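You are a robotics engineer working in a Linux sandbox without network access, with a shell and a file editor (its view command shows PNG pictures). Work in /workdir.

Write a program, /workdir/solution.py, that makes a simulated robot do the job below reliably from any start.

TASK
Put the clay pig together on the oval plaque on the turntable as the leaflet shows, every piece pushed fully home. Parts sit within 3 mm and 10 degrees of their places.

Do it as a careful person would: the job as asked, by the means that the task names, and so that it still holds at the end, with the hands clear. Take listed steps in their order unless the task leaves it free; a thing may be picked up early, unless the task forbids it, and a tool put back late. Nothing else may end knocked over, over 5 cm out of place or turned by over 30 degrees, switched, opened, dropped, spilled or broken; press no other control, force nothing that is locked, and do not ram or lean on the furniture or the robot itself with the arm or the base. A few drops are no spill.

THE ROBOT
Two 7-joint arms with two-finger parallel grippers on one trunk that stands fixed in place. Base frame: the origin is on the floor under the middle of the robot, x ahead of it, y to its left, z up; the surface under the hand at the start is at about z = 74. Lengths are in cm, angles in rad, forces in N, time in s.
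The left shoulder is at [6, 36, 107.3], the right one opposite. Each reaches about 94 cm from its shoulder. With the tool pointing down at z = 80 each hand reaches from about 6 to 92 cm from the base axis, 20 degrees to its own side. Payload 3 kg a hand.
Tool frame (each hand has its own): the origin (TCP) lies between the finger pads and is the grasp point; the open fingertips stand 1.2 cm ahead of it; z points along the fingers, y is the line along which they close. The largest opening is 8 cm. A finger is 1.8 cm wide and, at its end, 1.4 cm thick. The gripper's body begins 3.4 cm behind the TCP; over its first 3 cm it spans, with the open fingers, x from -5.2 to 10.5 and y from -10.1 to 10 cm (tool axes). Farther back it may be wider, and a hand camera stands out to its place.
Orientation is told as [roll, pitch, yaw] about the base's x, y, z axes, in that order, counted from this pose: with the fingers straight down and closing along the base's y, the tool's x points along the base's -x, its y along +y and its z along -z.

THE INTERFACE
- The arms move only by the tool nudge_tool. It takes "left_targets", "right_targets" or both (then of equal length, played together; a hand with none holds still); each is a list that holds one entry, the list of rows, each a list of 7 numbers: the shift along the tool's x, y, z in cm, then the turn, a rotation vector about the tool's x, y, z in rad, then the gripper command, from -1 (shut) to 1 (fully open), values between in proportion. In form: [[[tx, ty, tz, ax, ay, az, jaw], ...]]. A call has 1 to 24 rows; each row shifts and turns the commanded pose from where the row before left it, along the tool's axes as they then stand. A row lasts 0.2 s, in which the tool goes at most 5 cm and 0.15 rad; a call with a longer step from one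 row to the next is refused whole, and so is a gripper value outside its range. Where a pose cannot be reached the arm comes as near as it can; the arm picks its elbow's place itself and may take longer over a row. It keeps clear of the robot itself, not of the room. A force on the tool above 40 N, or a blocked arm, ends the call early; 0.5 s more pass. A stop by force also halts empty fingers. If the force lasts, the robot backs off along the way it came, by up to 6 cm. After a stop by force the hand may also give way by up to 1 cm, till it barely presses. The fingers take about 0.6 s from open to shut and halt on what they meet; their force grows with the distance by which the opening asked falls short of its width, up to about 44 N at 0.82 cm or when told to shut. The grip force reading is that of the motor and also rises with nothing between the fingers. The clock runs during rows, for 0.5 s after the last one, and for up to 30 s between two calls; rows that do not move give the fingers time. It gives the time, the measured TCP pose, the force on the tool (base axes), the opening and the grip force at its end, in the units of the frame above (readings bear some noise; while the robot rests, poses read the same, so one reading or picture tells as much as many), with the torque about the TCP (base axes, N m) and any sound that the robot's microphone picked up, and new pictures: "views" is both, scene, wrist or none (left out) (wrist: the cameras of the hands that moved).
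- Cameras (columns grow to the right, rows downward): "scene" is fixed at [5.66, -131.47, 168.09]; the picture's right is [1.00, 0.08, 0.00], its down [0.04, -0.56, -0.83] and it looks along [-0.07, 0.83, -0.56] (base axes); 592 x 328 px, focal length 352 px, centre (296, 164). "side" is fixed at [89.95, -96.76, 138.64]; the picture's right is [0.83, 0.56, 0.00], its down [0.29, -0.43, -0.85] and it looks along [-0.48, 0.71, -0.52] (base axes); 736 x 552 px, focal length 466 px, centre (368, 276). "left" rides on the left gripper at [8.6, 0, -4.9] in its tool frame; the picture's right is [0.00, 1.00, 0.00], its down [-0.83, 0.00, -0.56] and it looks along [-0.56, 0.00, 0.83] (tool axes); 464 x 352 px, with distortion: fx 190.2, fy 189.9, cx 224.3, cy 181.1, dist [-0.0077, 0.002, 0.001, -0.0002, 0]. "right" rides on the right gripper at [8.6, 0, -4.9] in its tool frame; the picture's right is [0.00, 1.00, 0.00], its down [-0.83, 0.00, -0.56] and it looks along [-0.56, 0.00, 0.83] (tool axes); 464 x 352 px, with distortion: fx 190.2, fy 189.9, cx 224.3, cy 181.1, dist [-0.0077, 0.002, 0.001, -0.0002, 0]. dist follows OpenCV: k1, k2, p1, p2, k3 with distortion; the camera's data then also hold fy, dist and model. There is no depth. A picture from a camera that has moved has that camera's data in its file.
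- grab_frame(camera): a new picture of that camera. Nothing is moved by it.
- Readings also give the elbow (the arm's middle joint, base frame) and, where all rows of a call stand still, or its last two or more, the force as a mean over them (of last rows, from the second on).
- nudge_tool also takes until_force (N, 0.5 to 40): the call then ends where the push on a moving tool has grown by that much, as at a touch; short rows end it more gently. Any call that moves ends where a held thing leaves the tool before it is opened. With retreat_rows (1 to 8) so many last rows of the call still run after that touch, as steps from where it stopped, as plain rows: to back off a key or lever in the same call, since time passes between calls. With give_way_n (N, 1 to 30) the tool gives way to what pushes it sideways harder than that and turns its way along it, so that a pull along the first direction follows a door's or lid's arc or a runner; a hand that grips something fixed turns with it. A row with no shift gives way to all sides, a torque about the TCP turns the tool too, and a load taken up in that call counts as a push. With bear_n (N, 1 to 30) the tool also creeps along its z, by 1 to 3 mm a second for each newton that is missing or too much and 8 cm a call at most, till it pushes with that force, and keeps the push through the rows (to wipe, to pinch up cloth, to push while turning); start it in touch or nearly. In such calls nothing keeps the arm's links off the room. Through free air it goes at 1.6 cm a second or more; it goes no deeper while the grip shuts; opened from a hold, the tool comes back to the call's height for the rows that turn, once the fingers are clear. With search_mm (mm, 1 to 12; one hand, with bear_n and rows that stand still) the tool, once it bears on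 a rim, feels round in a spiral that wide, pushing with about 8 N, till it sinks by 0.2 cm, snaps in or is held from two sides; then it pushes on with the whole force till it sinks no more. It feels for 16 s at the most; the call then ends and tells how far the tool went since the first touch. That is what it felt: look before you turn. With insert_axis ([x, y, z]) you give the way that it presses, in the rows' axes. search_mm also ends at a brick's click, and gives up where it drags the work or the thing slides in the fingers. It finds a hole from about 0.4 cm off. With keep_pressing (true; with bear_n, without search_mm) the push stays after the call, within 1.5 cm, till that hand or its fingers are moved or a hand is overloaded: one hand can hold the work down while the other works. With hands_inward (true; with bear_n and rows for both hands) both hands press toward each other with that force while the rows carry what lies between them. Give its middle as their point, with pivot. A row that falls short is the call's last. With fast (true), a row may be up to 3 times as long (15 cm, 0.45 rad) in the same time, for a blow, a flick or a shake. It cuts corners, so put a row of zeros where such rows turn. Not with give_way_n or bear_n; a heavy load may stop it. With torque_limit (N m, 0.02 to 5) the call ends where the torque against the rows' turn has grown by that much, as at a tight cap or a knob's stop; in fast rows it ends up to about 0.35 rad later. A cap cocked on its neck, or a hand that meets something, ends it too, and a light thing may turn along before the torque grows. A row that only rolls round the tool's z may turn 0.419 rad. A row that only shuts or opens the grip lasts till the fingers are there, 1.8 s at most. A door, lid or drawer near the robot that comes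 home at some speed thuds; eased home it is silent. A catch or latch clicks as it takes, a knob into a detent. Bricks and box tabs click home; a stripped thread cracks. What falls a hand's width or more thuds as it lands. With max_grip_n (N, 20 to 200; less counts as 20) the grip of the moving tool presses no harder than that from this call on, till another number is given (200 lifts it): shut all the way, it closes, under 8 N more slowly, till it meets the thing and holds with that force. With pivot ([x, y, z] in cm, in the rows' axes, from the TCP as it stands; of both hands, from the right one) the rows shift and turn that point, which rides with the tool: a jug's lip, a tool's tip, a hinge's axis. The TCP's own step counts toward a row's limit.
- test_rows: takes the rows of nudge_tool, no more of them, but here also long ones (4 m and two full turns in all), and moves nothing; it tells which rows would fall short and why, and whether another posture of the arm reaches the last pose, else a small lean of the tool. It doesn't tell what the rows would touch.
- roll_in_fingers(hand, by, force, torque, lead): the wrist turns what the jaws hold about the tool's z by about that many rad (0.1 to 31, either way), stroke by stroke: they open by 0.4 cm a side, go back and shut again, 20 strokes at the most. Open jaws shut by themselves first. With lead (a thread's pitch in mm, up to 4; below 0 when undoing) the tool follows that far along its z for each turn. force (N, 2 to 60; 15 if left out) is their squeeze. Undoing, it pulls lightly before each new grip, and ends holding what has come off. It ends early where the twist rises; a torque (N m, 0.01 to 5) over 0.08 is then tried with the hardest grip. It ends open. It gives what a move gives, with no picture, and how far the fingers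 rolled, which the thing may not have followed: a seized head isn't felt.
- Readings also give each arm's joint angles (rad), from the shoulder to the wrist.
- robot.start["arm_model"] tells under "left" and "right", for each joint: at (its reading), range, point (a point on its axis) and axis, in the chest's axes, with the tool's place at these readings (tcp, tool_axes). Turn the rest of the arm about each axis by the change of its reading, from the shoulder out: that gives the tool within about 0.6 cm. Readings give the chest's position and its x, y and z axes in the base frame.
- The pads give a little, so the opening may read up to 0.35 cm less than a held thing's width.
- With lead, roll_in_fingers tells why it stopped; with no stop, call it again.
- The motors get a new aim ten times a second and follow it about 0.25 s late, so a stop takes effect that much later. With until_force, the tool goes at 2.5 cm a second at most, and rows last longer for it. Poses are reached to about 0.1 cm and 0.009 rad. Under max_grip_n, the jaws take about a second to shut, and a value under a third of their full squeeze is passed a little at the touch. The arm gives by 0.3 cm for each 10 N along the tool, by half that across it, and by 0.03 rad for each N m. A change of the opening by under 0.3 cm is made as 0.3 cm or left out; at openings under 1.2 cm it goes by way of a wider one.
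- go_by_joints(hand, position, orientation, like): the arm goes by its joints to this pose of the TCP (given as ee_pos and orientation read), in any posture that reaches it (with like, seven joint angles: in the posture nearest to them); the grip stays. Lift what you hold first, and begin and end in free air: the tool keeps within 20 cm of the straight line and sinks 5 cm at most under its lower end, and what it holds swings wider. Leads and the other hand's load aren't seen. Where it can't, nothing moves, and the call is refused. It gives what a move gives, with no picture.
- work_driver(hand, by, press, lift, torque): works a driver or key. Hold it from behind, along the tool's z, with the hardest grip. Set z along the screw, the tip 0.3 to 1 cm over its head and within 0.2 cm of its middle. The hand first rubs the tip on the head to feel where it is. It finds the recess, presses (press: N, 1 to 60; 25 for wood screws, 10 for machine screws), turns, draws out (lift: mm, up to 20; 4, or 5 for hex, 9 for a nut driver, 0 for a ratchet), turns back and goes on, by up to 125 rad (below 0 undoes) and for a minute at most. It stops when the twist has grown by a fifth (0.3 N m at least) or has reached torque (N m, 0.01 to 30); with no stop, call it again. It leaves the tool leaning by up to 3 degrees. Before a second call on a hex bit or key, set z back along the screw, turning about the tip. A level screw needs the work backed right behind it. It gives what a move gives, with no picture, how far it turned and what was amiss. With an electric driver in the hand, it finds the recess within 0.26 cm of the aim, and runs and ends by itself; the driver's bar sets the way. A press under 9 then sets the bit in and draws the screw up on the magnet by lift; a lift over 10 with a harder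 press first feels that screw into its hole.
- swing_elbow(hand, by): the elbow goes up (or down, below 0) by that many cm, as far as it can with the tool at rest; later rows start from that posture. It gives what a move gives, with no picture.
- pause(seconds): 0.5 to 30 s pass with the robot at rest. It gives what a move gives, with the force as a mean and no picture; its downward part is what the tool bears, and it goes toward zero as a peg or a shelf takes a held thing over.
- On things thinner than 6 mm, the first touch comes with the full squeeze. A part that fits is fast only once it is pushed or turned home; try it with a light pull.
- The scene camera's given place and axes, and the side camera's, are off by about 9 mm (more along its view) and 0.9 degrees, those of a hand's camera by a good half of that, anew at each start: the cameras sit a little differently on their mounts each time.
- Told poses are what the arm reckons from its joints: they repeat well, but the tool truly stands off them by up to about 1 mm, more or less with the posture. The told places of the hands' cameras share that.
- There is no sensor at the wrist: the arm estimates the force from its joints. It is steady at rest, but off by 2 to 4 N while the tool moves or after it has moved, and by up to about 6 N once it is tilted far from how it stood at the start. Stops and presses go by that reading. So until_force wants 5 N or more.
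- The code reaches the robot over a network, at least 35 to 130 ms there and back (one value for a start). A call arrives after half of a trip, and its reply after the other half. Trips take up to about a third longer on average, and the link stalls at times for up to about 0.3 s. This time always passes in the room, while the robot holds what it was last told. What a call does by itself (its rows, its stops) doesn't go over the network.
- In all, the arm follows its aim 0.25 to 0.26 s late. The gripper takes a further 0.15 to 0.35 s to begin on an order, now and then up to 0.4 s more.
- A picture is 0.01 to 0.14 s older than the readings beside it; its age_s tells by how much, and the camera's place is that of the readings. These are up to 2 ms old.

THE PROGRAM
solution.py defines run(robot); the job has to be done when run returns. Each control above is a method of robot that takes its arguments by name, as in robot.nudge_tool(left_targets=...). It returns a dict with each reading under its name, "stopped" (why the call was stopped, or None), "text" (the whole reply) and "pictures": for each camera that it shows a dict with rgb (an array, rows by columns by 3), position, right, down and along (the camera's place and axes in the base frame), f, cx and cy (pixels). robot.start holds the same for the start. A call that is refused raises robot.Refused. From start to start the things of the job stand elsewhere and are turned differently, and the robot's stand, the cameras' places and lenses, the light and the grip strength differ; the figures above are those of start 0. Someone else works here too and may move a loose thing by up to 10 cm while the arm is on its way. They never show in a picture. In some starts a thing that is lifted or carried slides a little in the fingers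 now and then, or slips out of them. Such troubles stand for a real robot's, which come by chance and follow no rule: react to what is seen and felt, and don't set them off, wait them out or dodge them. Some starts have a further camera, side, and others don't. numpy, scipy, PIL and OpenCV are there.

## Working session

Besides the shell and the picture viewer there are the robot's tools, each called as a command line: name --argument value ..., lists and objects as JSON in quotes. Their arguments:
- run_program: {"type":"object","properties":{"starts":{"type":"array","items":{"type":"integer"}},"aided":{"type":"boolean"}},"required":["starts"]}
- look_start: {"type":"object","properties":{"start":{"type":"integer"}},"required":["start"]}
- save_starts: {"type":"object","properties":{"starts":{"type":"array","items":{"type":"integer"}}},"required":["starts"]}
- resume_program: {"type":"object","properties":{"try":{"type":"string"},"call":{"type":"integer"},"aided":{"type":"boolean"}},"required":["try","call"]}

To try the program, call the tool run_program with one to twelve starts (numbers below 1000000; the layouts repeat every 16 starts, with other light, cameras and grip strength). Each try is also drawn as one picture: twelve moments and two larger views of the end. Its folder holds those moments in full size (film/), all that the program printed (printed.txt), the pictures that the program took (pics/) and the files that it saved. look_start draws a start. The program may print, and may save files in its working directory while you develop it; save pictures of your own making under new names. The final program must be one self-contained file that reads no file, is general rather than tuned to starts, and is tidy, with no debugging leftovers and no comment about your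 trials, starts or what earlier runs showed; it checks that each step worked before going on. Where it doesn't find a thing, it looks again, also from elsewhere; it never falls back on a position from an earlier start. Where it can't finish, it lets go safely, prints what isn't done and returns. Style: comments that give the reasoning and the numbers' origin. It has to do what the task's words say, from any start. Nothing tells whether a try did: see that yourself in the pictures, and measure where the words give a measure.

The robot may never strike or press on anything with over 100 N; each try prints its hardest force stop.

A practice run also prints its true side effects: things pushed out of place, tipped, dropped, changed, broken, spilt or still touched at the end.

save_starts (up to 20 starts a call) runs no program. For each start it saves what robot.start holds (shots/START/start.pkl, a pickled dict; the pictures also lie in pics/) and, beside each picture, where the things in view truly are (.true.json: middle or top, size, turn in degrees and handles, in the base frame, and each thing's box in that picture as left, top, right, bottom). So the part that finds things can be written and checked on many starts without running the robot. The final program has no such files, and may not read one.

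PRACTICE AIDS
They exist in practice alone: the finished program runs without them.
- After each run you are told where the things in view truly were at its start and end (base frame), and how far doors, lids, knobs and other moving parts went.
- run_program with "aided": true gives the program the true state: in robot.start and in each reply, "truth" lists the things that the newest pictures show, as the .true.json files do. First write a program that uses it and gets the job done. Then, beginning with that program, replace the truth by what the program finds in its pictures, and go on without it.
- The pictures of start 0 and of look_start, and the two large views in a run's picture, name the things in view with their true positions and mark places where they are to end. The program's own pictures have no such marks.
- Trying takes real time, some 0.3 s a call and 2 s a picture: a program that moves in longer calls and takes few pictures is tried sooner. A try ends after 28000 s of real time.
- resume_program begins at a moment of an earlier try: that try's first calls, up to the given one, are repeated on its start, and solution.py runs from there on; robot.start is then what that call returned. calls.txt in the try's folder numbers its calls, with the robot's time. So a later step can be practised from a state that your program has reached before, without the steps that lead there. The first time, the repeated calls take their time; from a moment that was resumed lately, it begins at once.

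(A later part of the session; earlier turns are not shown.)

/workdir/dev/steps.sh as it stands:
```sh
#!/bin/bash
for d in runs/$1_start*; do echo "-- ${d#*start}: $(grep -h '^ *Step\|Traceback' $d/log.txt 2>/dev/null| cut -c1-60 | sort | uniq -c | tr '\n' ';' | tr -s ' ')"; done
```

run_program --starts '[132,130,128,129,131,133,134,135,136,137,143,141]' --aided true

```text
start 132: the program ran to its end; ended at 1225 s after 802 calls; force stops 0; side effects: none; picture: runs/032_start132/film.png
truly, at the start (base frame, cm): clay arm middle [58.3, -26.4, 75.7], turned 98.0 degrees; clay arm middle [85.0, -22.2, 75.7], turned 12.0 degrees; curly clay tail middle [83.0, -26.7, 75.6], turned -39.0 degrees; clay pig body middle [77.1, 28.0, 77.6], turned -90.0 degrees; clay collar middle [85.0, 16.1, 75.4], turned -140.0 degrees; clay snout middle [87.0, 1.1, 75.3], turned -32.0 degrees; pointed clay hat middle [79.7, -17.5, 76.9], turned -99.0 degrees; clay ear middle [87.1, -15.3, 75.9], turned 33.0 degrees; clay ear middle [69.3, -36.5, 75.5], turned -31.0 degrees; clay pig head middle [77.1, 39.0, 77.2], turned -90.0 degrees; clay trotter middle [62.7, 37.2, 75.9], turned -116.0 degrees; clay trotter middle [65.0, 32.4, 75.9], turned -169.0 degrees; clay apple middle [55.5, 18.5, 76.1], turned 72.0 degrees; dowel block middle [69.1, -23.0, 75.8], turned -90.0 degrees; oval clay plaque middle [70.1, 5.0, 85.9], turned -90.0 degrees; figure turntable plate middle [70.1, 5.0, 80.3], turned to 0.0 degrees (shut 0.0, open 360.0)
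truly, at the end (base frame, cm): clay arm middle [68.6, 2.6, 86.1], turned -37.0 degrees; clay arm middle [68.3, 7.3, 86.1], turned -109.0 degrees; curly clay tail middle [73.7, 5.4, 84.4], turned 105.0 degrees; clay pig body middle [70.6, 5.1, 85.0], turned -86.0 degrees; clay collar middle [70.7, 5.1, 88.3], turned -129.0 degrees; clay snout middle [68.0, 5.1, 91.0], turned 91.0 degrees; pointed clay hat middle [70.7, 5.2, 94.4], turned -169.0 degrees; clay ear middle [70.7, 2.4, 93.0], turned -89.0 degrees; clay ear middle [70.6, 7.8, 93.0], turned 92.0 degrees; clay pig head middle [70.7, 5.1, 91.2], turned -88.0 degrees; clay trotter middle [65.7, 7.4, 83.3], turned -86.0 degrees; clay trotter middle [66.0, 2.3, 83.3], turned -87.0 degrees; clay apple middle [69.8, -0.6, 83.5], turned 147.0 degrees
truly, parts that move: figure turntable plate turns from 0 (shut) to 360 (open) degrees: 0 at the start, -23.8 to 6.2 on the way, -2.5 at the end

start 130: the program ran to its end; ended at 1086 s after 751 calls; force stops 0; side effects: none; picture: runs/032_start130/film.png
truly, at the start (base frame, cm): clay arm middle [72.7, -40.6, 75.7], turned -25.0 degrees; clay arm middle [48.0, -47.8, 75.7], turned -158.0 degrees; curly clay tail middle [44.8, -44.5, 75.6], turned -175.0 degrees; clay pig body middle [67.1, 13.0, 77.6], turned -90.0 degrees; clay collar middle [56.3, 27.9, 75.4], turned -29.0 degrees; clay snout middle [52.9, -53.3, 76.2], turned -117.0 degrees; pointed clay hat middle [70.2, -44.8, 76.9], turned 39.0 degrees; clay ear middle [49.1, -33.6, 75.5], turned 16.0 degrees; clay ear middle [47.7, -43.5, 75.5], turned -86.0 degrees; clay pig head middle [67.1, 24.0, 77.2], turned -90.0 degrees; clay trotter middle [80.4, 16.7, 75.0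], turned -1.0 degrees; clay trotter middle [74.5, 6.1, 75.9], turned -65.0 degrees; clay apple middle [51.2, 7.3, 76.1], turned 84.0 degrees; oval clay plaque middle [60.1, -10.0, 85.9], turned -90.0 degrees; figure turntable plate middle [60.1, -10.0, 80.3], turned to 0.0 degrees (shut 0.0, open 360.0); figure turntable middle [60.1, -10.0, 77.1], turned -90.0 degrees
truly, at the end (base frame, cm): clay arm middle [58.7, -12.1, 86.1], turned -65.0 degrees; clay arm middle [60.0, -7.5, 86.1], turned -128.0 degrees; curly clay tail middle [64.4, -11.3, 84.4], turned 63.0 degrees; clay pig body middle [61.4, -10.4, 85.0], turned -106.0 degrees; clay collar middle [61.4, -10.4, 88.3], turned -22.0 degrees; clay snout middle [59.0, -9.7, 91.0], turned 74.0 degrees; pointed clay hat middle [61.4, -10.4, 94.4], turned 88.0 degrees; clay ear middle [62.2, -7.9, 93.0], turned 74.0 degrees; clay ear middle [60.7, -13.0, 93.0], turned 74.0 degrees; clay pig head middle [61.5, -10.5, 91.2], turned -106.0 degrees; clay trotter middle [57.6, -6.6, 83.3], turned -107.0 degrees; clay trotter middle [56.1, -11.6, 83.3], turned -104.0 degrees; clay apple middle [58.7, -15.5, 83.5], turned 154.0 degrees; dowel block middle [59.1, -38.0, 75.8], turned -90.0 degrees; oval clay plaque middle [60.3, -10.1, 85.9], turned -106.0 degrees; figure turntable plate middle [60.1, -10.0, 80.3], turned to -16.2 degrees (shut 0.0, open 360.0)
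truly, parts that move: figure turntable plate turns from 0 (shut) to 360 (open) degrees: 0 at the start, -16.8 to 2.2 on the way, -16.2 at the end

start 128: the program ran to its end; ended at 1201 s after 786 calls; force stops 0; side effects: none; picture: runs/032_start128/film.png
truly, at the start (base frame, cm): clay arm middle [47.9, -26.5, 76.0], turned -102.0 degrees; clay arm middle [75.4, -32.4, 75.7], turned 146.0 degrees; clay pig body middle [72.1, 23.0, 77.6], turned -90.0 degrees; clay collar middle [73.7, 15.0, 75.4], turned 116.0 degrees; clay snout middle [51.3, -22.8, 76.2], turned 179.0 degrees; pointed clay hat middle [52.6, -29.5, 76.9], turned -30.0 degrees; clay ear middle [76.0, -39.6, 75.5], turned 125.0 degrees; clay ear middle [75.7, -36.0, 75.5], turned 17.0 degrees; clay pig head middle [72.1, 34.0, 77.2], turned -90.0 degrees; clay trotter middle [56.5, 40.8, 75.9], turned 61.0 degrees; clay trotter middle [79.7, 8.4, 75.9], turned -107.0 degrees; clay apple middle [79.7, 37.9, 76.1], turned 115.0 degrees; oval clay plaque middle [65.1, 0.0, 85.9], turned -90.0 degrees; figure turntable plate middle [65.1, 0.0, 80.3], turned to 0.0 degrees (shut 0.0, open 360.0); figure turntable middle [65.1, 0.0, 77.1], turned -90.0 degrees; dowel block middle [64.1, -28.0, 75.8], turned -90.0 degrees
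truly, at the end (base frame, cm): clay arm middle [64.4, -2.1, 86.1], turned -40.0 degrees; clay arm middle [64.3, 2.6, 86.1], turned -138.0 degrees; curly clay tail middle [69.6, 0.4, 84.4], turned 103.0 degrees; clay pig body middle [66.5, 0.3, 85.0], turned -88.0 degrees; clay collar middle [66.5, 0.3, 88.3], turned 122.0 degrees; clay snout middle [64.0, 0.2, 91.0], turned 93.0 degrees; pointed clay hat middle [66.6, 0.3, 94.4], turned -87.0 degrees; clay ear middle [66.5, 3.0, 93.0], turned 91.0 degrees; clay ear middle [66.7, -2.4, 93.0], turned 92.0 degrees; clay pig head middle [66.6, 0.3, 91.2], turned -87.0 degrees; clay trotter middle [61.9, -2.4, 83.3], turned -88.0 degrees; clay trotter middle [61.8, 2.8, 83.3], turned -90.0 degrees; clay apple middle [65.5, -5.3, 83.5], turned 150.0 degrees; dowel block middle [64.1, -28.0, 75.8], turned -90.0 degrees
truly, parts that move: figure turntable plate turns from 0 (shut) to 360 (open) degrees: 0 at the start, -1.9 to 8 on the way, 2.5 at the end

start 129: the program ran to its end; ended at 1030 s after 708 calls; force stops 0; side effects: none; picture: runs/032_start129/film.png
truly, at the start (base frame, cm): clay arm middle [38.2, -18.0, 76.0], turned 19.0 degrees; clay arm middle [37.9, -29.8, 76.0], turned -118.0 degrees; curly clay tail middle [66.0, -35.6, 75.6], turned 40.0 degrees; clay pig body middle [62.1, 13.0, 77.6], turned -90.0 degrees; clay collar middle [41.4, 19.0, 75.4], turned 174.0 degrees; clay snout middle [43.8, -26.4, 76.2], turned 65.0 degrees; pointed clay hat middle [66.3, -27.9, 76.9], turned 149.0 degrees; clay ear middle [55.5, -51.2, 75.5], turned 56.0 degrees; clay ear middle [67.2, -32.0, 75.5], turned -85.0 degrees; clay pig head middle [62.1, 24.0, 77.2], turned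 -90.0 degrees; clay trotter middle [50.6, 18.6, 75.9], turned -37.0 degrees; clay trotter middle [36.0, 9.1, 75.1], turned -150.0 degrees; clay apple middle [56.1, 28.5, 76.1], turned 143.0 degrees; oval clay plaque middle [55.1, -10.0, 85.9], turned -90.0 degrees; figure turntable plate middle [55.1, -10.0, 80.3], turned to 0.0 degrees (shut 0.0, open 360.0); clay pig leaflet middle [86.1, -9.5, 87.3], turned -94.0 degrees
truly, at the end (base frame, cm): clay arm middle [54.1, -7.7, 86.1], turned 10.0 degrees; clay arm middle [54.2, -12.4, 86.2], turned 126.0 degrees; curly clay tail middle [59.4, -9.9, 84.4], turned 81.0 degrees; clay pig body middle [56.3, -10.0, 85.0], turned -88.0 degrees; clay collar middle [56.3, -10.0, 88.3], turned 172.0 degrees; clay snout middle [53.8, -10.0, 91.0], turned 92.0 degrees; pointed clay hat middle [56.4, -9.9, 94.4], turned 123.0 degrees; clay ear middle [56.5, -12.6, 93.0], turned 92.0 degrees; clay ear middle [56.3, -7.2, 93.0], turned 92.0 degrees; clay pig head middle [56.5, -9.9, 91.2], turned -88.0 degrees; clay trotter middle [51.7, -12.8, 83.3], turned -90.0 degrees; clay trotter middle [51.4, -7.5, 83.3], turned -87.0 degrees; clay apple middle [55.4, -15.7, 83.5], turned 71.0 degrees; dowel block middle [54.1, -38.0, 75.8], turned -90.0 degrees; oval clay plaque middle [55.2, -10.0, 85.9], turned -88.0 degrees; figure turntable plate middle [55.1, -10.0, 80.3], turned to 2.5 degrees (shut 0.0, open 360.0)
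truly, parts that move: figure turntable plate turns from 0 (shut) to 360 (open) degrees: 0 at the start, -0.3 to 3.7 on the way, 2.5 at the end

start 131: the program ran to its end; ended at 944 s after 683 calls; force stops 0; side effects: none; picture: runs/032_start131/film.png
truly, at the start (base frame, cm): clay arm middle [60.9, -50.3, 75.7], turned 77.0 degrees; clay arm middle [62.5, -27.0, 75.7], turned -61.0 degrees; curly clay tail middle [68.1, -49.9, 75.6], turned 161.0 degrees; clay pig body middle [67.1, 13.0, 77.6], turned -90.0 degrees; clay collar middle [52.5, 28.9, 75.4], turned -89.0 degrees; clay snout middle [56.2, -52.4, 76.2], turned 110.0 degrees; pointed clay hat middle [47.7, -25.9, 76.9], turned 38.0 degrees; clay ear middle [73.3, -27.4, 75.5], turned 13.0 degrees; clay ear middle [47.0, -33.3, 75.5], turned -83.0 degrees; clay pig head middle [67.1, 24.0, 77.2], turned -90.0 degrees; clay trotter middle [76.5, 20.6, 75.9], turned -24.0 degrees; clay trotter middle [82.1, 4.9, 75.2], turned 115.0 degrees; clay apple middle [50.8, 7.3, 76.1], turned 6.0 degrees; oval clay plaque middle [60.1, -10.0, 85.9], turned -90.0 degrees; figure turntable plate middle [60.1, -10.0, 80.3], turned to 0.0 degrees (shut 0.0, open 360.0); figure turntable middle [60.1, -10.0, 77.1], turned -90.0 degrees
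truly, at the end (base frame, cm): clay arm middle [59.8, -12.5, 86.1], turned -46.0 degrees; clay arm middle [59.5, -7.7, 86.1], turned -115.0 degrees; curly clay tail middle [64.9, -9.8, 84.4], turned 93.0 degrees; clay pig body middle [61.8, -10.0, 85.0], turned -87.0 degrees; clay collar middle [61.9, -9.9, 88.3], turned -103.0 degrees; clay snout middle [59.3, -10.0, 91.0], turned 92.0 degrees; pointed clay hat middle [61.9, -10.0, 94.4], turned 33.0 degrees; clay ear middle [61.8, -7.3, 93.0], turned 92.0 degrees; clay ear middle [62.0, -12.7, 93.0], turned 91.0 degrees; clay pig head middle [61.9, -10.0, 91.2], turned -88.0 degrees; clay trotter middle [57.2, -12.8, 83.3], turned -88.0 degrees; clay trotter middle [57.0, -7.6, 83.3], turned -88.0 degrees; clay apple middle [60.9, -15.8, 83.5], turned 89.0 degrees; dowel block middle [59.1, -38.0, 75.8], turned -90.0 degrees; oval clay plaque middle [60.7, -10.1, 85.9], turned -88.0 degrees; figure turntable plate middle [60.1, -10.0, 80.3], turned to 2.5 degrees (shut 0.0, open 360.0)
truly, parts that move: figure turntable plate turns from 0 (shut) to 360 (open) degrees: 0 at the start, -3 to 2.6 on the way, 2.5 at the end

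start 133: the program ran to its end; ended at 1074 s after 720 calls; force stops 0; side effects: none; picture: runs/032_start133/film.png
truly, at the start (base frame, cm): clay arm middle [54.7, -53.1, 75.7], turned -68.0 degrees; clay arm middle [68.2, -53.4, 75.7], turned 14.0 degrees; curly clay tail middle [76.5, -43.6, 75.6], turned 20.0 degrees; clay pig body middle [72.1, 13.0, 77.6], turned -90.0 degrees; clay collar middle [57.0, 24.9, 75.4], turned 60.0 degrees; clay snout middle [49.6, -25.9, 76.2], turned 108.0 degrees; pointed clay hat middle [60.3, -50.1, 76.9], turned 2.0 degrees; clay ear middle [54.3, -33.1, 75.5], turned -6.0 degrees; clay ear middle [74.9, -31.4, 75.5], turned 117.0 degrees; clay pig head middle [72.1, 24.0, 77.2], turned -90.0 degrees; clay trotter middle [75.9, 3.5, 75.9], turned -151.0 degrees; clay trotter middle [50.9, 4.0, 75.9], turned 105.0 degrees; clay apple middle [64.9, 14.7, 76.1], turned 0.0 degrees; oval clay plaque middle [65.1, -10.0, 85.9], turned -90.0 degrees; figure turntable plate middle [65.1, -10.0, 80.3], turned to -0.0 degrees (shut 0.0, open 360.0); dowel block middle [64.1, -38.0, 75.8], turned -90.0 degrees
truly, at the end (base frame, cm): clay arm middle [64.2, -7.7, 86.2], turned -133.0 degrees; clay arm middle [64.4, -12.4, 86.1], turned -38.0 degrees; curly clay tail middle [69.6, -9.9, 84.4], turned 94.0 degrees; clay pig body middle [66.5, -10.0, 85.0], turned -88.0 degrees; clay collar middle [66.5, -10.0, 88.3], turned 66.0 degrees; clay snout middle [64.0, -10.0, 91.0], turned -89.0 degrees; pointed clay hat middle [66.5, -10.0, 94.4], turned 1.0 degrees; clay ear middle [66.6, -12.6, 93.0], turned 87.0 degrees; clay ear middle [66.5, -7.3, 93.0], turned 91.0 degrees; clay pig head middle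 [66.6, -10.0, 91.2], turned -89.0 degrees; clay trotter middle [61.6, -7.5, 83.3], turned -88.0 degrees; clay trotter middle [61.8, -12.7, 83.3], turned -87.0 degrees; clay apple middle [65.5, -15.7, 83.5], turned -10.0 degrees; dowel block middle [64.1, -38.0, 75.8], turned -90.0 degrees; oval clay plaque middle [65.3, -10.0, 85.9], turned -88.0 degrees
truly, parts that move: figure turntable plate turns from 0 (shut) to 360 (open) degrees: -0 at the start, -0.5 to 2.9 on the way, 2.1 at the end

start 134: the program ran to its end; ended at 993 s after 709 calls; force stops 0; side effects: none; picture: runs/032_start134/film.png
truly, at the start (base frame, cm): clay arm middle [77.7, -24.5, 75.7], turned -74.0 degrees; clay arm middle [71.0, -48.5, 75.7], turned -155.0 degrees; curly clay tail middle [48.9, -22.3, 75.6], turned 23.0 degrees; clay pig body middle [72.1, 18.0, 77.6], turned -90.0 degrees; clay collar middle [49.4, 18.0, 75.4], turned 58.0 degrees; clay snout middle [68.7, -22.6, 76.2], turned -30.0 degrees; pointed clay hat middle [77.9, -37.3, 76.9], turned -14.0 degrees; clay ear middle [64.9, -48.6, 75.5], turned 15.0 degrees; clay ear middle [53.4, -37.1, 75.5], turned 58.0 degrees; clay pig head middle [72.1, 29.0, 77.2], turned -90.0 degrees; clay trotter middle [62.1, 20.2, 75.9], turned -37.0 degrees; clay trotter middle [50.0, 26.2, 75.9], turned -55.0 degrees; clay apple middle [49.7, 32.2, 76.1], turned -108.0 degrees; oval clay plaque middle [65.1, -5.0, 85.9], turned -90.0 degrees; figure turntable plate middle [65.1, -5.0, 80.3], turned to -0.0 degrees (shut 0.0, open 360.0); figure turntable middle [65.1, -5.0, 77.1], turned -90.0 degrees
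truly, at the end (base frame, cm): clay arm middle [65.0, -2.1, 86.1], turned -137.0 degrees; clay arm middle [64.3, -6.8, 86.1], turned -48.0 degrees; curly clay tail middle [69.9, -5.1, 84.4], turned 94.0 degrees; clay pig body middle [66.8, -4.7, 85.0], turned -97.0 degrees; clay collar middle [66.8, -4.6, 88.3], turned 47.0 degrees; clay snout middle [64.2, -4.3, 91.0], turned 81.0 degrees; pointed clay hat middle [66.9, -4.7, 94.4], turned 47.0 degrees; clay ear middle [66.5, -7.4, 93.0], turned 82.0 degrees; clay ear middle [67.2, -2.1, 93.0], turned 82.0 degrees; clay pig head middle [66.9, -4.7, 91.2], turned -98.0 degrees; clay trotter middle [61.7, -6.6, 83.3], turned -99.0 degrees; clay trotter middle [62.5, -1.5, 83.3], turned -100.0 degrees; clay apple middle [64.9, -10.2, 83.5], turned -111.0 degrees; dowel block middle [64.1, -33.0, 75.8], turned -90.0 degrees
truly, parts that move: figure turntable plate turns from 0 (shut) to 360 (open) degrees: -0 at the start, -26.1 to 35.3 on the way, -8.4 at the end

start 135: the program ran to its end; ended at 1091 s after 724 calls; force stops 0; side effects: none; picture: runs/032_start135/film.png
truly, at the start (base frame, cm): clay arm middle [49.3, -15.7, 75.7], turned 2.0 degrees; clay arm middle [49.5, -34.8, 75.7], turned -104.0 degrees; curly clay tail middle [49.2, -24.1, 75.6], turned -34.0 degrees; clay pig body middle [67.1, 28.0, 77.6], turned -90.0 degrees; clay collar middle [75.0, 27.1, 75.4], turned -24.0 degrees; clay snout middle [63.9, -10.0, 76.2], turned 56.0 degrees; pointed clay hat middle [58.8, -13.4, 76.9], turned 176.0 degrees; clay ear middle [70.7, -20.1, 75.5], turned -45.0 degrees; clay ear middle [69.0, -16.1, 75.5], turned -179.0 degrees; clay pig head middle [67.1,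 39.0, 77.2], turned -90.0 degrees; clay trotter middle [45.9, 19.4, 75.9], turned 84.0 degrees; clay trotter middle [54.4, 45.4, 75.9], turned -126.0 degrees; clay apple middle [73.4, 16.4, 76.1], turned 9.0 degrees; dowel block middle [59.1, -23.0, 75.8], turned -90.0 degrees; oval clay plaque middle [60.1, 5.0, 85.9], turned -90.0 degrees; figure turntable plate middle [60.1, 5.0, 80.3], turned to -0.0 degrees (shut 0.0, open 360.0)
truly, at the end (base frame, cm): clay arm middle [58.9, 7.7, 86.2], turned -130.0 degrees; clay arm middle [59.4, 3.0, 86.1], turned -35.0 degrees; curly clay tail middle [64.4, 5.9, 84.4], turned 104.0 degrees; clay pig body middle [61.3, 5.6, 85.0], turned -84.0 degrees; clay collar middle [61.3, 5.6, 88.3], turned -18.0 degrees; clay snout middle [58.8, 5.3, 91.0], turned 96.0 degrees; pointed clay hat middle [61.4, 5.6, 94.4], turned -176.0 degrees; clay ear middle [61.7, 2.9, 93.0], turned 96.0 degrees; clay ear middle [61.1, 8.2, 93.0], turned 96.0 degrees; clay pig head middle [61.4, 5.6, 91.2], turned -84.0 degrees; clay trotter middle [56.3, 7.6, 83.3], turned -85.0 degrees; clay trotter middle [56.9, 2.5, 83.3], turned -84.0 degrees; clay apple middle [60.8, -0.2, 83.5], turned -98.0 degrees; dowel block middle [59.1, -23.0, 75.8], turned -90.0 degrees; oval clay plaque middle [60.2, 5.5, 85.9], turned -84.0 degrees; figure turntable plate middle [60.2, 5.5, 80.3], turned to 6.9 degrees (shut 0.0, open 360.0)
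truly, parts that move: figure turntable plate turns from 0 (shut) to 360 (open) degrees: -0 at the start, -8.5 to 7.6 on the way, 6.9 at the end

start 136: the program ran to its end; ended at 926 s after 677 calls; force stops 0; side effects: none; picture: runs/032_start136/film.png
truly, at the start (base frame, cm): clay arm middle [74.5, -40.8, 75.7], turned 177.0 degrees; clay arm middle [68.7, -35.9, 75.7], turned 159.0 degrees; curly clay tail middle [45.4, -30.4, 75.6], turned -40.0 degrees; clay pig body middle [67.1, 13.0, 77.6], turned -90.0 degrees; clay collar middle [66.8, 33.5, 75.4], turned -36.0 degrees; clay snout middle [59.5, -26.8, 76.2], turned -173.0 degrees; pointed clay hat middle [70.3, -27.3, 76.9], turned -138.0 degrees; clay ear middle [52.5, -49.3, 75.5], turned -78.0 degrees; clay ear middle [57.1, -50.5, 75.5], turned 107.0 degrees; clay pig head middle [67.1, 24.0, 77.2], turned -90.0 degrees; clay trotter middle [49.3, 29.5, 75.9], turned 108.0 degrees; clay trotter middle [45.5, 0.1, 75.9], turned 37.0 degrees; clay apple middle [47.7, 10.2, 76.1], turned -70.0 degrees; oval clay plaque middle [60.1, -10.0, 85.9], turned -90.0 degrees; dowel block middle [59.1, -38.0, 75.8], turned -90.0 degrees; figure turntable plate middle [60.1, -10.0, 80.3], turned to -0.0 degrees (shut 0.0, open 360.0)
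truly, at the end (base frame, cm): clay arm middle [59.3, -12.2, 86.1], turned -41.0 degrees; clay arm middle [59.3, -7.5, 86.2], turned -118.0 degrees; curly clay tail middle [64.6, -9.8, 84.4], turned 90.0 degrees; clay pig body middle [61.5, -9.8, 85.0], turned -90.0 degrees; clay collar middle [61.5, -9.8, 88.3], turned -48.0 degrees; clay snout middle [58.9, -9.9, 91.0], turned 90.0 degrees; pointed clay hat middle [61.5, -9.8, 94.4], turned -117.0 degrees; clay ear middle [61.5, -7.1, 93.0], turned 94.0 degrees; clay ear middle [61.6, -12.5, 93.0], turned 91.0 degrees; clay pig head middle [61.6, -9.8, 91.2], turned -89.0 degrees; clay trotter middle [56.7, -12.4, 83.3], turned -93.0 degrees; clay trotter middle [56.7, -7.2, 83.3], turned -91.0 degrees; clay apple middle [60.3, -15.5, 83.5], turned -59.0 degrees; dowel block middle [59.1, -38.0, 75.8], turned -90.0 degrees; oval clay plaque middle [60.3, -9.8, 85.9], turned -90.0 degrees; figure turntable plate middle [60.1, -10.0, 80.3], turned to -0.5 degrees (shut 0.0, open 360.0)
truly, parts that move: figure turntable plate turns from 0 (shut) to 360 (open) degrees: -0 at the start, -1.3 to 3.7 on the way, -0.5 at the end

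start 137: the program ran to its end; ended at 1171 s after 876 calls; force stops 0; side effects: none; picture: runs/032_start137/film.png
truly, at the start (base frame, cm): clay arm middle [46.2, -42.0, 75.7], turned -178.0 degrees; clay arm middle [74.8, -33.6, 75.7], turned 156.0 degrees; curly clay tail middle [42.7, -40.1, 75.7], turned -139.0 degrees; clay pig body middle [67.1, 13.0, 77.6], turned -90.0 degrees; clay collar middle [43.9, 21.4, 75.4], turned 159.0 degrees; clay snout middle [51.3, -50.8, 76.2], turned -92.0 degrees; pointed clay hat middle [69.4, -39.2, 76.9], turned 59.0 degrees; clay ear middle [59.0, -48.3, 75.5], turned 148.0 degrees; clay ear middle [53.3, -26.6, 75.5], turned -112.0 degrees; clay pig head middle [67.1, 24.0, 77.2], turned -90.0 degrees; clay trotter middle [75.2, 25.7, 75.9], turned -107.0 degrees; clay trotter middle [42.7, 8.9, 75.6], turned 96.0 degrees; clay apple middle [72.2, 2.4, 76.1], turned -14.0 degrees; dowel block middle [59.1, -38.0, 75.8], turned -90.0 degrees; oval clay plaque middle [60.1, -10.0, 85.9], turned -90.0 degrees; figure turntable plate middle [60.1, -10.0, 80.3], turned to 0.0 degrees (shut 0.0, open 360.0)
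truly, at the end (base frame, cm): clay arm middle [59.7, -12.1, 86.1], turned -53.0 degrees; clay arm middle [59.9, -7.3, 86.1], turned -116.0 degrees; curly clay tail middle [65.1, -10.0, 84.4], turned 57.0 degrees; clay pig body middle [62.0, -9.8, 85.0], turned -93.0 degrees; clay collar middle [62.0, -9.8, 88.3], turned 160.0 degrees; clay snout middle [59.4, -9.7, 91.0], turned -93.0 degrees; pointed clay hat middle [62.1, -9.8, 94.4], turned -1.0 degrees; clay ear middle [62.0, -12.4, 93.0], turned 87.0 degrees; clay ear middle [62.2, -7.1, 93.0], turned 85.0 degrees; clay pig head middle [62.1, -9.8, 91.2], turned -93.0 degrees; clay trotter middle [57.1, -12.2, 83.3], turned -92.0 degrees; clay trotter middle [57.4, -7.0, 83.3], turned -91.0 degrees; clay apple middle [60.6, -15.4, 83.5], turned 163.0 degrees; dowel block middle [59.1, -38.0, 75.8], turned -90.0 degrees; oval clay plaque middle [60.9, -9.7, 85.9], turned -92.0 degrees; figure turntable plate middle [60.1, -10.0, 80.3], turned to 0.6 degrees (shut 0.0, open 360.0)
truly, parts that move: figure turntable plate turns from 0 (shut) to 360 (open) degrees: 0 at the start, 0 to 3.5 on the way, 0.6 at the end

start 143: the program ran to its end; ended at 932 s after 643 calls; force stops 0; side effects: none; picture: runs/032_start143/film.png
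truly, at the start (base frame, cm): clay arm middle [46.4, -29.5, 75.7], turned 75.0 degrees; clay arm middle [60.3, -33.7, 75.7], turned 41.0 degrees; curly clay tail middle [55.2, -34.7, 75.6], turned 23.0 degrees; clay pig body middle [67.1, 28.0, 77.6], turned -90.0 degrees; clay collar middle [42.9, 12.5, 75.2], turned 178.0 degrees; clay snout middle [47.1, -17.1, 76.2], turned 133.0 degrees; pointed clay hat middle [70.7, -20.8, 75.8], turned 11.0 degrees; clay ear middle [72.5, -17.1, 75.5], turned -5.0 degrees; clay ear middle [70.3, -36.6, 75.5], turned 45.0 degrees; clay pig head middle [67.1, 39.0, 77.2], turned -90.0 degrees; clay trotter middle [67.6, 20.4, 75.9], turned 100.0 degrees; clay trotter middle [49.1, 39.7, 75.9], turned -147.0 degrees; clay apple middle [51.0, 18.5, 76.1], turned -75.0 degrees; oval clay plaque middle [60.1, 5.0, 85.9], turned -90.0 degrees; figure turntable plate middle [60.1, 5.0, 80.3], turned to 0.0 degrees (shut 0.0, open 360.0); dowel block middle [59.1, -23.0, 75.8], turned -90.0 degrees
truly, at the end (base frame, cm): clay arm middle [59.7, 2.6, 86.2], turned -35.0 degrees; clay arm middle [59.0, 7.3, 86.1], turned -130.0 degrees; curly clay tail middle [64.5, 5.8, 84.4], turned 110.0 degrees; clay pig body middle [61.5, 5.3, 85.0], turned -81.0 degrees; clay collar middle [61.5, 5.3, 88.3], turned -168.0 degrees; clay snout middle [59.0, 5.0, 91.0], turned 96.0 degrees; pointed clay hat middle [61.5, 5.3, 94.4], turned -39.0 degrees; clay ear middle [61.3, 7.9, 93.0], turned 96.0 degrees; clay ear middle [61.8, 2.6, 93.0], turned 96.0 degrees; clay pig head middle [61.6, 5.3, 91.2], turned -84.0 degrees; clay trotter middle [56.4, 7.1, 83.3], turned -81.0 degrees; clay trotter middle [57.2, 1.9, 83.3], turned -81.0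 degrees; clay apple middle [61.2, -0.5, 83.5], turned 33.0 degrees; dowel block middle [59.1, -23.0, 75.8], turned -90.0 degrees; oval clay plaque middle [60.4, 5.1, 85.9], turned -81.0 degrees
truly, parts that move: figure turntable plate turns from 0 (shut) to 360 (open) degrees: 0 at the start, -0.4 to 9.9 on the way, 9.4 at the end

start 141: the program ran to its end; ended at 1036 s after 679 calls; force stops 0; side effects: none; picture: runs/032_start141/film.png
truly, at the start (base frame, cm): clay arm middle [66.7, -47.4, 75.7], turned -23.0 degrees; clay arm middle [44.6, -50.2, 75.7], turned -83.0 degrees; curly clay tail middle [38.8, -35.5, 75.6], turned 141.0 degrees; clay pig body middle [62.1, 13.0, 77.6], turned -90.0 degrees; clay collar middle [43.3, 9.4, 75.4], turned 12.0 degrees; clay snout middle [48.3, -50.6, 76.5], turned -129.0 degrees; pointed clay hat middle [41.9, -39.0, 75.8], turned -56.0 degrees; clay ear middle [39.7, -31.9, 75.5], turned -147.0 degrees; clay ear middle [50.5, -51.3, 75.5], turned 104.0 degrees; clay pig head middle [62.1, 24.0, 77.2], turned -90.0 degrees; clay trotter middle [45.8, 17.1, 75.9], turned 40.0 degrees; clay trotter middle [44.5, 24.0, 75.9], turned 83.0 degrees; clay apple middle [69.4, 3.7, 76.1], turned 67.0 degrees; dowel block middle [54.1, -38.0, 75.8], turned -90.0 degrees; oval clay plaque middle [55.1, -10.0, 85.9], turned -90.0 degrees; figure turntable plate middle [55.1, -10.0, 80.3], turned to -0.0 degrees (shut 0.0, open 360.0)
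truly, at the end (base frame, cm): clay arm middle [54.6, -12.4, 86.1], turned -45.0 degrees; clay arm middle [54.1, -7.7, 86.2], turned -114.0 degrees; curly clay tail middle [59.6, -9.5, 84.4], turned 107.0 degrees; clay pig body middle [56.5, -9.8, 85.0], turned -84.0 degrees; clay collar middle [56.6, -9.7, 88.3], turned 12.0 degrees; clay snout middle [54.0, -10.1, 91.0], turned 96.0 degrees; pointed clay hat middle [56.6, -9.8, 94.4], turned 158.0 degrees; clay ear middle [56.9, -12.5, 93.0], turned 96.0 degrees; clay ear middle [56.3, -7.1, 93.0], turned 97.0 degrees; clay pig head middle [56.6, -9.8, 91.2], turned -84.0 degrees; clay trotter middle [52.1, -12.9, 83.3], turned -84.0 degrees; clay trotter middle [51.6, -7.8, 83.3], turned -85.0 degrees; clay apple middle [56.1, -15.5, 83.5], turned 96.0 degrees; dowel block middle [54.1, -38.0, 75.8], turned -90.0 degrees; oval clay plaque middle [55.4, -9.9, 85.9], turned -83.0 degrees; figure turntable plate middle [55.1, -10.0, 80.3], turned to 6.8 degrees (shut 0.0, open 360.0)
truly, parts that move: figure turntable plate turns from 0 (shut) to 360 (open) degrees: -0 at the start, -0 to 8.7 on the way, 6.8 at the end
```

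```bash
cd /workdir && export OPENBLAS_NUM_THREADS=1; dev/steps.sh 032 | cut -c1-300; python3 dev/judge.py '032*' '031*' | sed -E 's/ t0//g; s/ t-0//g'; grep -c leant runs/032*/log.txt | grep -v ":0"; for s in $(seq 0 15); do echo -n "$s: "; tail -1 runs/000_off${s}_/log.txt; done
```

```text
-- 128:  1 Step 1: the body is not where it was seen.;
-- 129:  1 Step 12: the grip on the ear failed.; 2 Step 5: what looked like the arm is the ear.;
-- 130: 
-- 131: 
-- 132:  1 Step 5: the arm has shifted in the fingers.; 2 Step 6: stopped (right hand): the held thing left the tool; ; 2 Step 6: the arm slipped out.;
-- 133:  3 Step 12: there is no free way.;
-- 134:  1 Step 12: the pig is not where it was.; 1 Step 3: the trotter is not where it was seen.;
-- 135:  1 Step 11: the grip on the ear failed.;
-- 136:  1 Step 5: the arm has shifted in the fingers.;
-- 137:  1 Step 8: the tail does not go home.; 1 Step 8: the tail has shifted in the fingers.;
-- 141:  1 Step 10: the snout is not where it was seen.;
-- 143: 
32_start128 body 1.1/0.3 y1.0 | appl 1.6/0.8 | trot 0.8/0.3 y1.0 | trot 0.9/0.3 y-1.0 | arm 1.8/0.3 t6 | arm 1.9/0.2 t8 | coll 1.0/0.2 | tail 1.0/0.0 t6 | head 0.3/0.1 y2.0 | snou 1.6/0.4 t9 y0.0 | ear 2.8/0.1 t8 y-1.0 | ear 2.8/0.1 t7 y-2.0 | hat 0.3/-0.3
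32_start129 body 1.1/0.3 y0.0 | appl 0.9/0.8 | trot 0.7/0.3 y-2.0 | trot 1.0/0.3 y1.0 | arm 1.1/0.7 t6 | arm 1.9/0.2 t6 | coll 1.1/0.2 | tail 1.0/0.0 t6 | head 1.2/0.1 y0.0 | snou 2.3/1.4 t9 y0.0 | ear 2.9/0.1 t8 y0.0 | ear 3.0/0.1 t8 y0.0 | hat 1.0/-0.3
32_start130 body 0.7/0.3 y0.0 | appl 1.4/0.8 | trot 0.4/0.3 y2.0 | trot 0.7/0.3 y-1.0 | arm 1.9/0.3 t6 | arm 2.1/0.5 t6 | coll 0.6/0.2 | tail 1.3/0.3 t6 | head 0.8/0.1 y0.0 | snou 1.8/0.6 t9 y0.0 | ear 2.4/-0.5 t8 y0.0 | ear 2.7/0.0 t8 y0.0 | hat 1.4/-0.3
32_start131 body 1.2/0.3 y1.0 | appl 0.9/0.8 | trot 0.6/0.3 y0.0 | trot 0.3/0.3 y0.0 | arm 2.0/0.4 t6 | arm 2.3/0.8 t6 | coll 1.6/0.2 | tail 1.1/0.1 t6 | head 0.6/0.1 y0.0 | snou 1.7/0.4 t9 y0.0 | ear 2.8/0.1 t8 y-1.0 | ear 2.8/0.1 t8 y0.0 | hat 0.3/-0.3
32_start132 body 0.7/0.3 y1.0 | appl 1.3/0.8 | trot 0.8/0.3 y0.0 | trot 1.4/0.3 y1.0 | arm 1.9/0.4 t8 | arm 1.8/0.2 t8 | coll 1.2/0.2 | tail 1.4/0.1 t6 | head 1.2/0.1 y-1.0 | snou 2.4/1.3 t10 y-1.0 | ear 2.9/0.1 t8 y-1.0 | ear 2.8/0.1 t8 y0.0 | hat 1.0/-0.3
32_start133 body 0.5/0.3 y0.0 | appl 0.9/0.8 | trot 0.6/0.3 y1.0 | trot 0.3/0.3 y0.0 | arm 1.8/0.3 t6 | arm 1.7/1.3 t6 | coll 0.5/0.2 | tail 1.0/0.0 t6 | head 1.1/0.1 y-1.0 | snou 1.6/0.4 t9 y0.0 | ear 2.3/-0.7 t7 y-4.0 | ear 2.8/0.1 t8 y0.0 | hat 1.0/-0.3
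32_start134 body 1.0/0.3 y1.0 | appl 0.8/0.8 | trot 0.6/0.3 y-1.0 | trot 1.0/0.3 y-2.0 | arm 2.3/1.0 t8 | arm 1.8/0.0 t8 | coll 1.1/0.2 | tail 1.2/0.2 t6 | head 0.4/0.1 y0.0 | snou 2.5/1.6 t10 y-1.0 | ear 3.0/0.3 t8 y0.0 | ear 2.4/-0.5 t8 y0.0 | hat 0.3/-0.3
32_start135 body 1.0/0.3 y0.0 | appl 0.8/0.8 | trot 0.4/0.3 y0.0 | trot 1.3/0.3 y-1.0 | arm 2.0/0.6 t8 | arm 1.1/0.7 t6 | coll 1.0/0.2 | tail 1.1/0.1 t5 | head 0.3/0.1 y0.0 | snou 1.6/0.6 t9 y0.0 | ear 2.9/0.2 t8 y0.0 | ear 2.3/-0.5 t8 y0.0 | hat 0.3/-0.3
32_start136 body 0.3/0.3 y0.0 | appl 0.9/0.8 | trot 0.4/0.3 y-3.0 | trot 0.4/0.3 y-1.0 | arm 2.3/0.9 t8 | arm 1.1/0.7 t6 | coll 0.2/0.2 | tail 1.0/0.0 t6 | head 1.0/0.1 y1.0 | snou 2.3/1.4 t9 y-1.0 | ear 2.8/0.1 t8 y0.0 | ear 2.8/0.1 t7 y3.0 | hat 1.0/-0.3
32_start137 body 1.2/0.3 y-1.0 | appl 1.3/0.8 | trot 1.0/0.3 y0.0 | trot 0.6/0.3 y1.0 | arm 2.3/0.8 t8 | arm 2.3/1.0 t8 | coll 1.2/0.2 | tail 1.1/0.1 t6 | head 0.6/0.1 y-1.0 | snou 2.3/1.4 t10 y0.0 | ear 2.2/-0.6 t8 y0.0 | ear 2.8/0.1 t8 y-2.0 | hat 0.3/-0.3
32_start141 body 1.1/0.3 y-1.0 | appl 1.3/0.8 | trot 0.6/0.3 y-1.0 | trot 1.3/0.3 y-2.0 | arm 2.0/0.6 t8 | arm 1.1/0.7 t6 | coll 0.6/0.2 | tail 1.1/0.1 t6 | head 0.5/0.1 y-1.0 | snou 1.6/0.6 t9 y0.0 | ear 2.9/0.2 t8 y0.0 | ear 2.9/0.2 t8 y1.0 | hat 0.3/-0.3
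32_start143 body 0.9/0.3 y0.0 | appl 1.4/0.8 | trot 0.6/0.3 y0.0 | trot 0.4/0.3 y0.0 | arm 1.7/1.2 t6 | arm 1.9/0.4 t8 | coll 0.9/0.2 | tail 1.0/-0.5 t6 | head 0.2/0.1 y-3.0 | snou 1.6/0.6 t9 y0.0 | ear 2.9/0.1 t8 y0.0 | ear 2.3/-0.5 t8 y0.0 | hat 1.0/-0.3
31_start105 body 0.5/0.3 y0.0 | appl 0.9/0.8 | trot 0.6/0.3 y0.0 | trot 1.6/0.3 y0.0 | arm 1.8/0.3 t8 | arm 2.2/0.9 t6 | coll 1.2/0.2 | tail 1.0/0.0 t6 | head 1.2/0.1 y0.0 | snou 1.5/0.4 t9 y-1.0 | ear 2.9/0.1 t8 y0.0 | ear 2.8/0.1 t8 y-2.0 | hat 0.3/-0.3
31_start106 body 1.0/0.3 y-1.0 | appl 0.9/0.8 | trot 0.4/0.3 y2.0 | trot 1.3/0.3 y0.0 | arm 1.8/0.2 t8 | arm 1.9/0.3 t8 | coll 1.0/0.2 | tail 1.1/0.0 t6 | head 0.1/0.1 y0.0 | snou 1.5/0.4 t9 y0.0 | ear 2.8/0.1 t8 y0.0 | ear 2.8/0.1 t8 y1.0 | hat 1.0/-0.3
31_start108 body 0.4/0.3 y1.0 | appl 1.3/0.8 | trot 0.8/0.3 y1.0 | trot 0.8/0.3 y0.0 | arm 1.8/0.2 t6 | arm 2.3/0.9 t8 | coll 0.3/0.2 | tail 1.0/0.0 t6 | head 1.0/0.1 y2.0 | snou 2.3/1.4 t9 y-1.0 | ear 3.1/0.1 t8 y0.0 | ear 2.8/0.1 t8 y0.0 | hat 1.0/-0.3
31_start110 body 0.4/0.3 y0.0 | appl 0.9/0.8 | trot 0.4/0.3 y0.0 | trot 0.7/0.3 y-1.0 | arm 1.2/0.7 t6 | arm 2.2/0.9 t8 | coll 0.3/0.2 | tail 1.1/0.0 t5 | head 1.0/0.1 y0.0 | snou 2.3/1.4 t9 y0.0 | ear 2.3/-0.7 t8 y0.0 | ear 2.8/0.1 t8 y0.0 | hat 1.4/-0.3
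31_start114 body 0.4/0.3 y0.0 | appl 0.9/0.8 | trot 0.9/0.3 y-2.0 | trot 51.6/0.3 y-2.0 | arm 330.4/59.2 t24 | arm 370.0/-340.7 t24 | coll 403.3/-128.8 | tail 407.3/-221.0 t26 | head 371.8/-139.9 y-1.0 | snou 781.8/106.7 t-70 y-27.0 | ear 580.7/391.5 t41 y-74.0 | ear 628.6/-478.0 t41 y-74.0 | hat 689.6/-35.3
31_start116 body 1.0/0.3 y1.0 | appl 1.4/0.8 | trot 0.9/0.3 y-1.0 | trot 1.2/0.3 y-1.0 | arm 2.0/0.6 t8 | arm 1.8/0.3 t8 | coll 1.0/0.2 | tail 1.1/0.1 t6 | head 0.2/0.1 y-1.0 | snou 2.4/1.4 t9 y0.0 | ear 2.4/-0.6 t8 y0.0 | ear 2.8/0.2 t8 y0.0 | hat 1.0/-0.3
31_start118 body 1.2/0.3 y0.0 | appl 1.0/0.8 | trot 1.0/0.3 y0.0 | trot 1.4/0.3 y-1.0 | arm 2.0/0.4 t8 | arm 1.7/0.2 t8 | coll 1.2/0.2 | tail 1.2/0.0 t6 | head 0.6/0.1 y0.0 | snou 1.6/0.4 t9 y0.0 | ear 2.2/-0.6 t7 y-6.0 | ear 2.9/0.2 t8 y0.0 | hat 0.3/-0.3
31_start119 body 0.3/0.3 y1.0 | appl 0.8/0.8 | trot 0.8/0.3 y-1.0 | trot 0.5/0.3 y-3.0 | arm 2.4/1.1 t8 | arm 2.3/0.9 t8 | coll 1.1/0.2 | tail 1.2/-0.8 t6 | head 1.1/0.1 y-1.0 | snou 2.3/1.4 t9 y-1.0 | ear 3.1/0.1 t8 y-1.0 | ear 2.9/0.2 t8 y0.0 | hat 1.0/-0.3
31_start120 body 1.0/0.3 y0.0 | appl 0.9/0.8 | trot 0.9/0.3 y1.0 | trot 0.4/0.3 y0.0 | arm 2.3/0.9 t8 | arm 1.8/0.2 t6 | coll 1.0/0.2 | tail 1.4/0.0 t6 | head 0.1/0.1 y-2.0 | snou 1.5/0.4 t9 y0.0 | ear 2.8/0.1 t8 y0.0 | ear 2.9/0.1 t8 y-2.0 | hat 1.0/-0.3
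31_start123 body 1.0/0.3 y0.0 | appl 0.8/0.8 | trot 0.5/0.3 y1.0 | trot 0.7/0.3 y-1.0 | arm 1.9/0.4 t8 | arm 1.8/0.2 t8 | coll 1.0/0.2 | tail 1.1/0.1 t6 | head 1.1/0.1 y0.0 | snou 2.3/1.4 t9 y0.0 | ear 2.9/0.1 t8 y-1.0 | ear 2.6/-0.5 t8 y-2.0 | hat 1.0/-0.3
31_start125 body 1.0/0.3 y1.0 | appl 0.8/0.8 | trot 0.5/0.3 y1.0 | trot 0.5/0.3 y-1.0 | arm 1.3/0.8 t6 | arm 2.0/0.2 t6 | coll 1.0/0.2 | tail 1.1/0.1 t6 | head 0.2/0.1 y1.0 | snou 1.8/0.6 t9 y0.0 | ear 2.8/0.2 t8 y-1.0 | ear 2.4/-0.5 t8 y0.0 | hat 1.0/-0.3
31_start127 body 2.0/0.3 y1.0 | appl 1.1/0.8 | trot 0.7/0.3 y0.0 | trot 0.4/0.3 y-2.0 | arm 1.7/0.0 t8 | arm 2.8/0.9 t8 | coll 1.3/0.2 | tail 1.8/0.5 t6 | head 0.4/0.1 y-2.0 | snou 2.2/1.3 t9 y0.0 | ear 3.0/0.2 t8 y0.0 | ear 2.9/-0.2 t8 y0.0 | hat 1.0/-0.3
0: END 3 408 21
1: END 13 840 94
2: END 13 883 116
3: END 13 843 106
4: END 5 404 41
5: END 13 810 97
6: END 13 739 105
7: END 7 465 72
8: END 13 793 88
9: END 13 891 109
10: END 11 885 99
11: END 7 694 75
12: END 13 783 102
13: END 13 802 136
14: END 11 981 98
15: END 12 732 122
```

```bash
cd /workdir && for s in 0 4 7 10 11 14 15; do echo "=== $s"; tail -n 400 runs/000_off${s}_/log.txt | grep -E "^(Step|Trace|  File|[A-Za-z]*Error|== step|-- )" | tail -7 | cut -c1-160; done; ./lg 032_start133 | tail -5 | sed -E 's/( mo:-)+/ mo-/g; s/( sh:-)+/ sh-/g' | cut -c1-700;  ./lg 032_start132 | sed -n '7,8p;12,13p' | sed -E 's/( mo:-)+/ mo-/g; s/( sh:-)+/ sh-/g' | cut -c1-900
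```

```text
=== 0
-- find_pig ['left']
== step 3 trotter call 187 t 321
-- SPIN -134
-- find_pig ['right']
== step 3 trotter call 204 t 372
-- SPIN -44
-- find_pig ['left']
=== 4
Traceback (most recent call last):
  File "/workdir/dev/t_off.py", line 27, in <module>
  File "/workdir/src/n_work.py", line 511, in work
  File "<string>", line 15, in g
  File "/workdir/src/n_work.py", line 463, in advance
  File "/workdir/src/n_work.py", line 481, in hunt
TypeError: <lambda>() got an unexpected keyword argument 'again'
=== 7
-- make_room [7]
== step 7 tail call 308 t 412
-- make_room [7]
-- lay_down ['right']
== step 7 tail call 321 t 429
-- inspect ['tail']
-- lay_down ['right']
=== 10
-- find_pig ['left']
== step 11 ear call 542 t 797
-- SPIN 134
-- find_pig ['right']
== step 11 ear call 561 t 845
-- make_room [11]
-- lay_down ['right']
=== 11
-- find_pig ['left']
== step 7 tail call 396 t 614
-- SPIN -159
-- find_pig ['right']
== step 7 tail call 412 t 655
-- SPIN -46
-- find_pig ['left']
=== 14
-- SPIN -133
-- find_pig ['right']
== step 11 ear call 570 t 901
-- SPIN 154
-- find_pig ['right']
== step 11 ear call 593 t 962
-- lay_down ['right']
=== 15
-- make_room [12]
== step 12 hat call 508 t 679
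-- make_room [12]
-- lay_down ['right']
== step 12 hat call 520 t 690
-- inspect ['hat']
-- lay_down ['right']
ear@513: PROV Nr-1 Nr0 @523 insp insp mo- make mo:r10.9 sh:r6.8 layF @545 insp mo- mo:r10.9 @561 se:c3.3 x115***** v65/0 ok [3 0 0] 7d
ear@588: mo- make mo- mo:r10.4 sh:r8.8 way_0.3s_None <Step 12: there is no free way> @589 mo- make mo- mo:r10.4 sh:r8.8 way_0.3s_None <Step 12: there is no free way> @590 mo- make mo- mo:r10.4 sh:r8.8 way_0.4s_None <Step 12: there is no free way> @591 mo- make mo- mo:r10.4 sh:r8.8 lay @608 insp mo- make mo:r10.4 sh:r5.9 layF @627 insp mo:r11.0 @641 se:c2.5 x50***** v63/0 ok [-3 0 0] 8d
hat@666: insp mo:r4.7 @680 se:c0.3 x105**** v382/0 ok [0 -1 0] 0d
end@700: look_
FINAL body [0 0 0] 0d | apple [0 0 1] 0d | trotter [0 0 0] 0d | trotter [0 0 0] 0d | arm [1 -2 0] 6d | arm [-1 -1 1] 6d | collar [0 0 0] 0d | tail [0 1 0] 6d | head [0 1 0] 0d | snout [0 -1 0] 9d | ear [2 0 -1] 7d | ear [-3 0 0] 8d | hat [0 -1 0] 0d <END 13 1073.9 209.424857098>
arm@284: mo- make mo:r7.6 sh:r7.7 lay !#295 stopped (right hand): the held thing left the tool; the commanded pose! <Step 6: stopped (right hand): the held thing left the tool; the commanded pose is now the measured one> @295 se:- lay <Step 6: the arm slipped out> @297 sear parts @303 insp mo- make mo:r7.5 sh:r2.9 lay !#316 stopped (right hand): the held thing left the tool; the commanded pose! <Step 6: stopped (right hand): the held thing left the tool; the commanded pose is now the measured one> @316 se:- lay <Step 6: the arm slipped out> @318 sear parts @325 insp mo- make mo:r7.1 sh:r2.9 lay @341 insp mo:r7.1 @355 se:c0.4 x118********** v24/2 ok [-1 -1 1] 6d
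collar@398: insp mo- make sh- sh:l5.4 sh:l5.4 sh- sh:l5.4 sl:0] push find @417 mo:l8.0 @426 se:c0.3 x109**** v703/3 ok [-1 0 0] 0d
ear@641: PROV Nl-2 Nl-1 @650 push find @667 insp insp mo:r6.1 mo:r10.5 @685 se:c0.4 x51***** v203/0 ok [3 0 0] 8d
ear@709: mo:r10.1 @717 se:c3.0 x48***** v70/0 ok [-3 0 0] 8d
```

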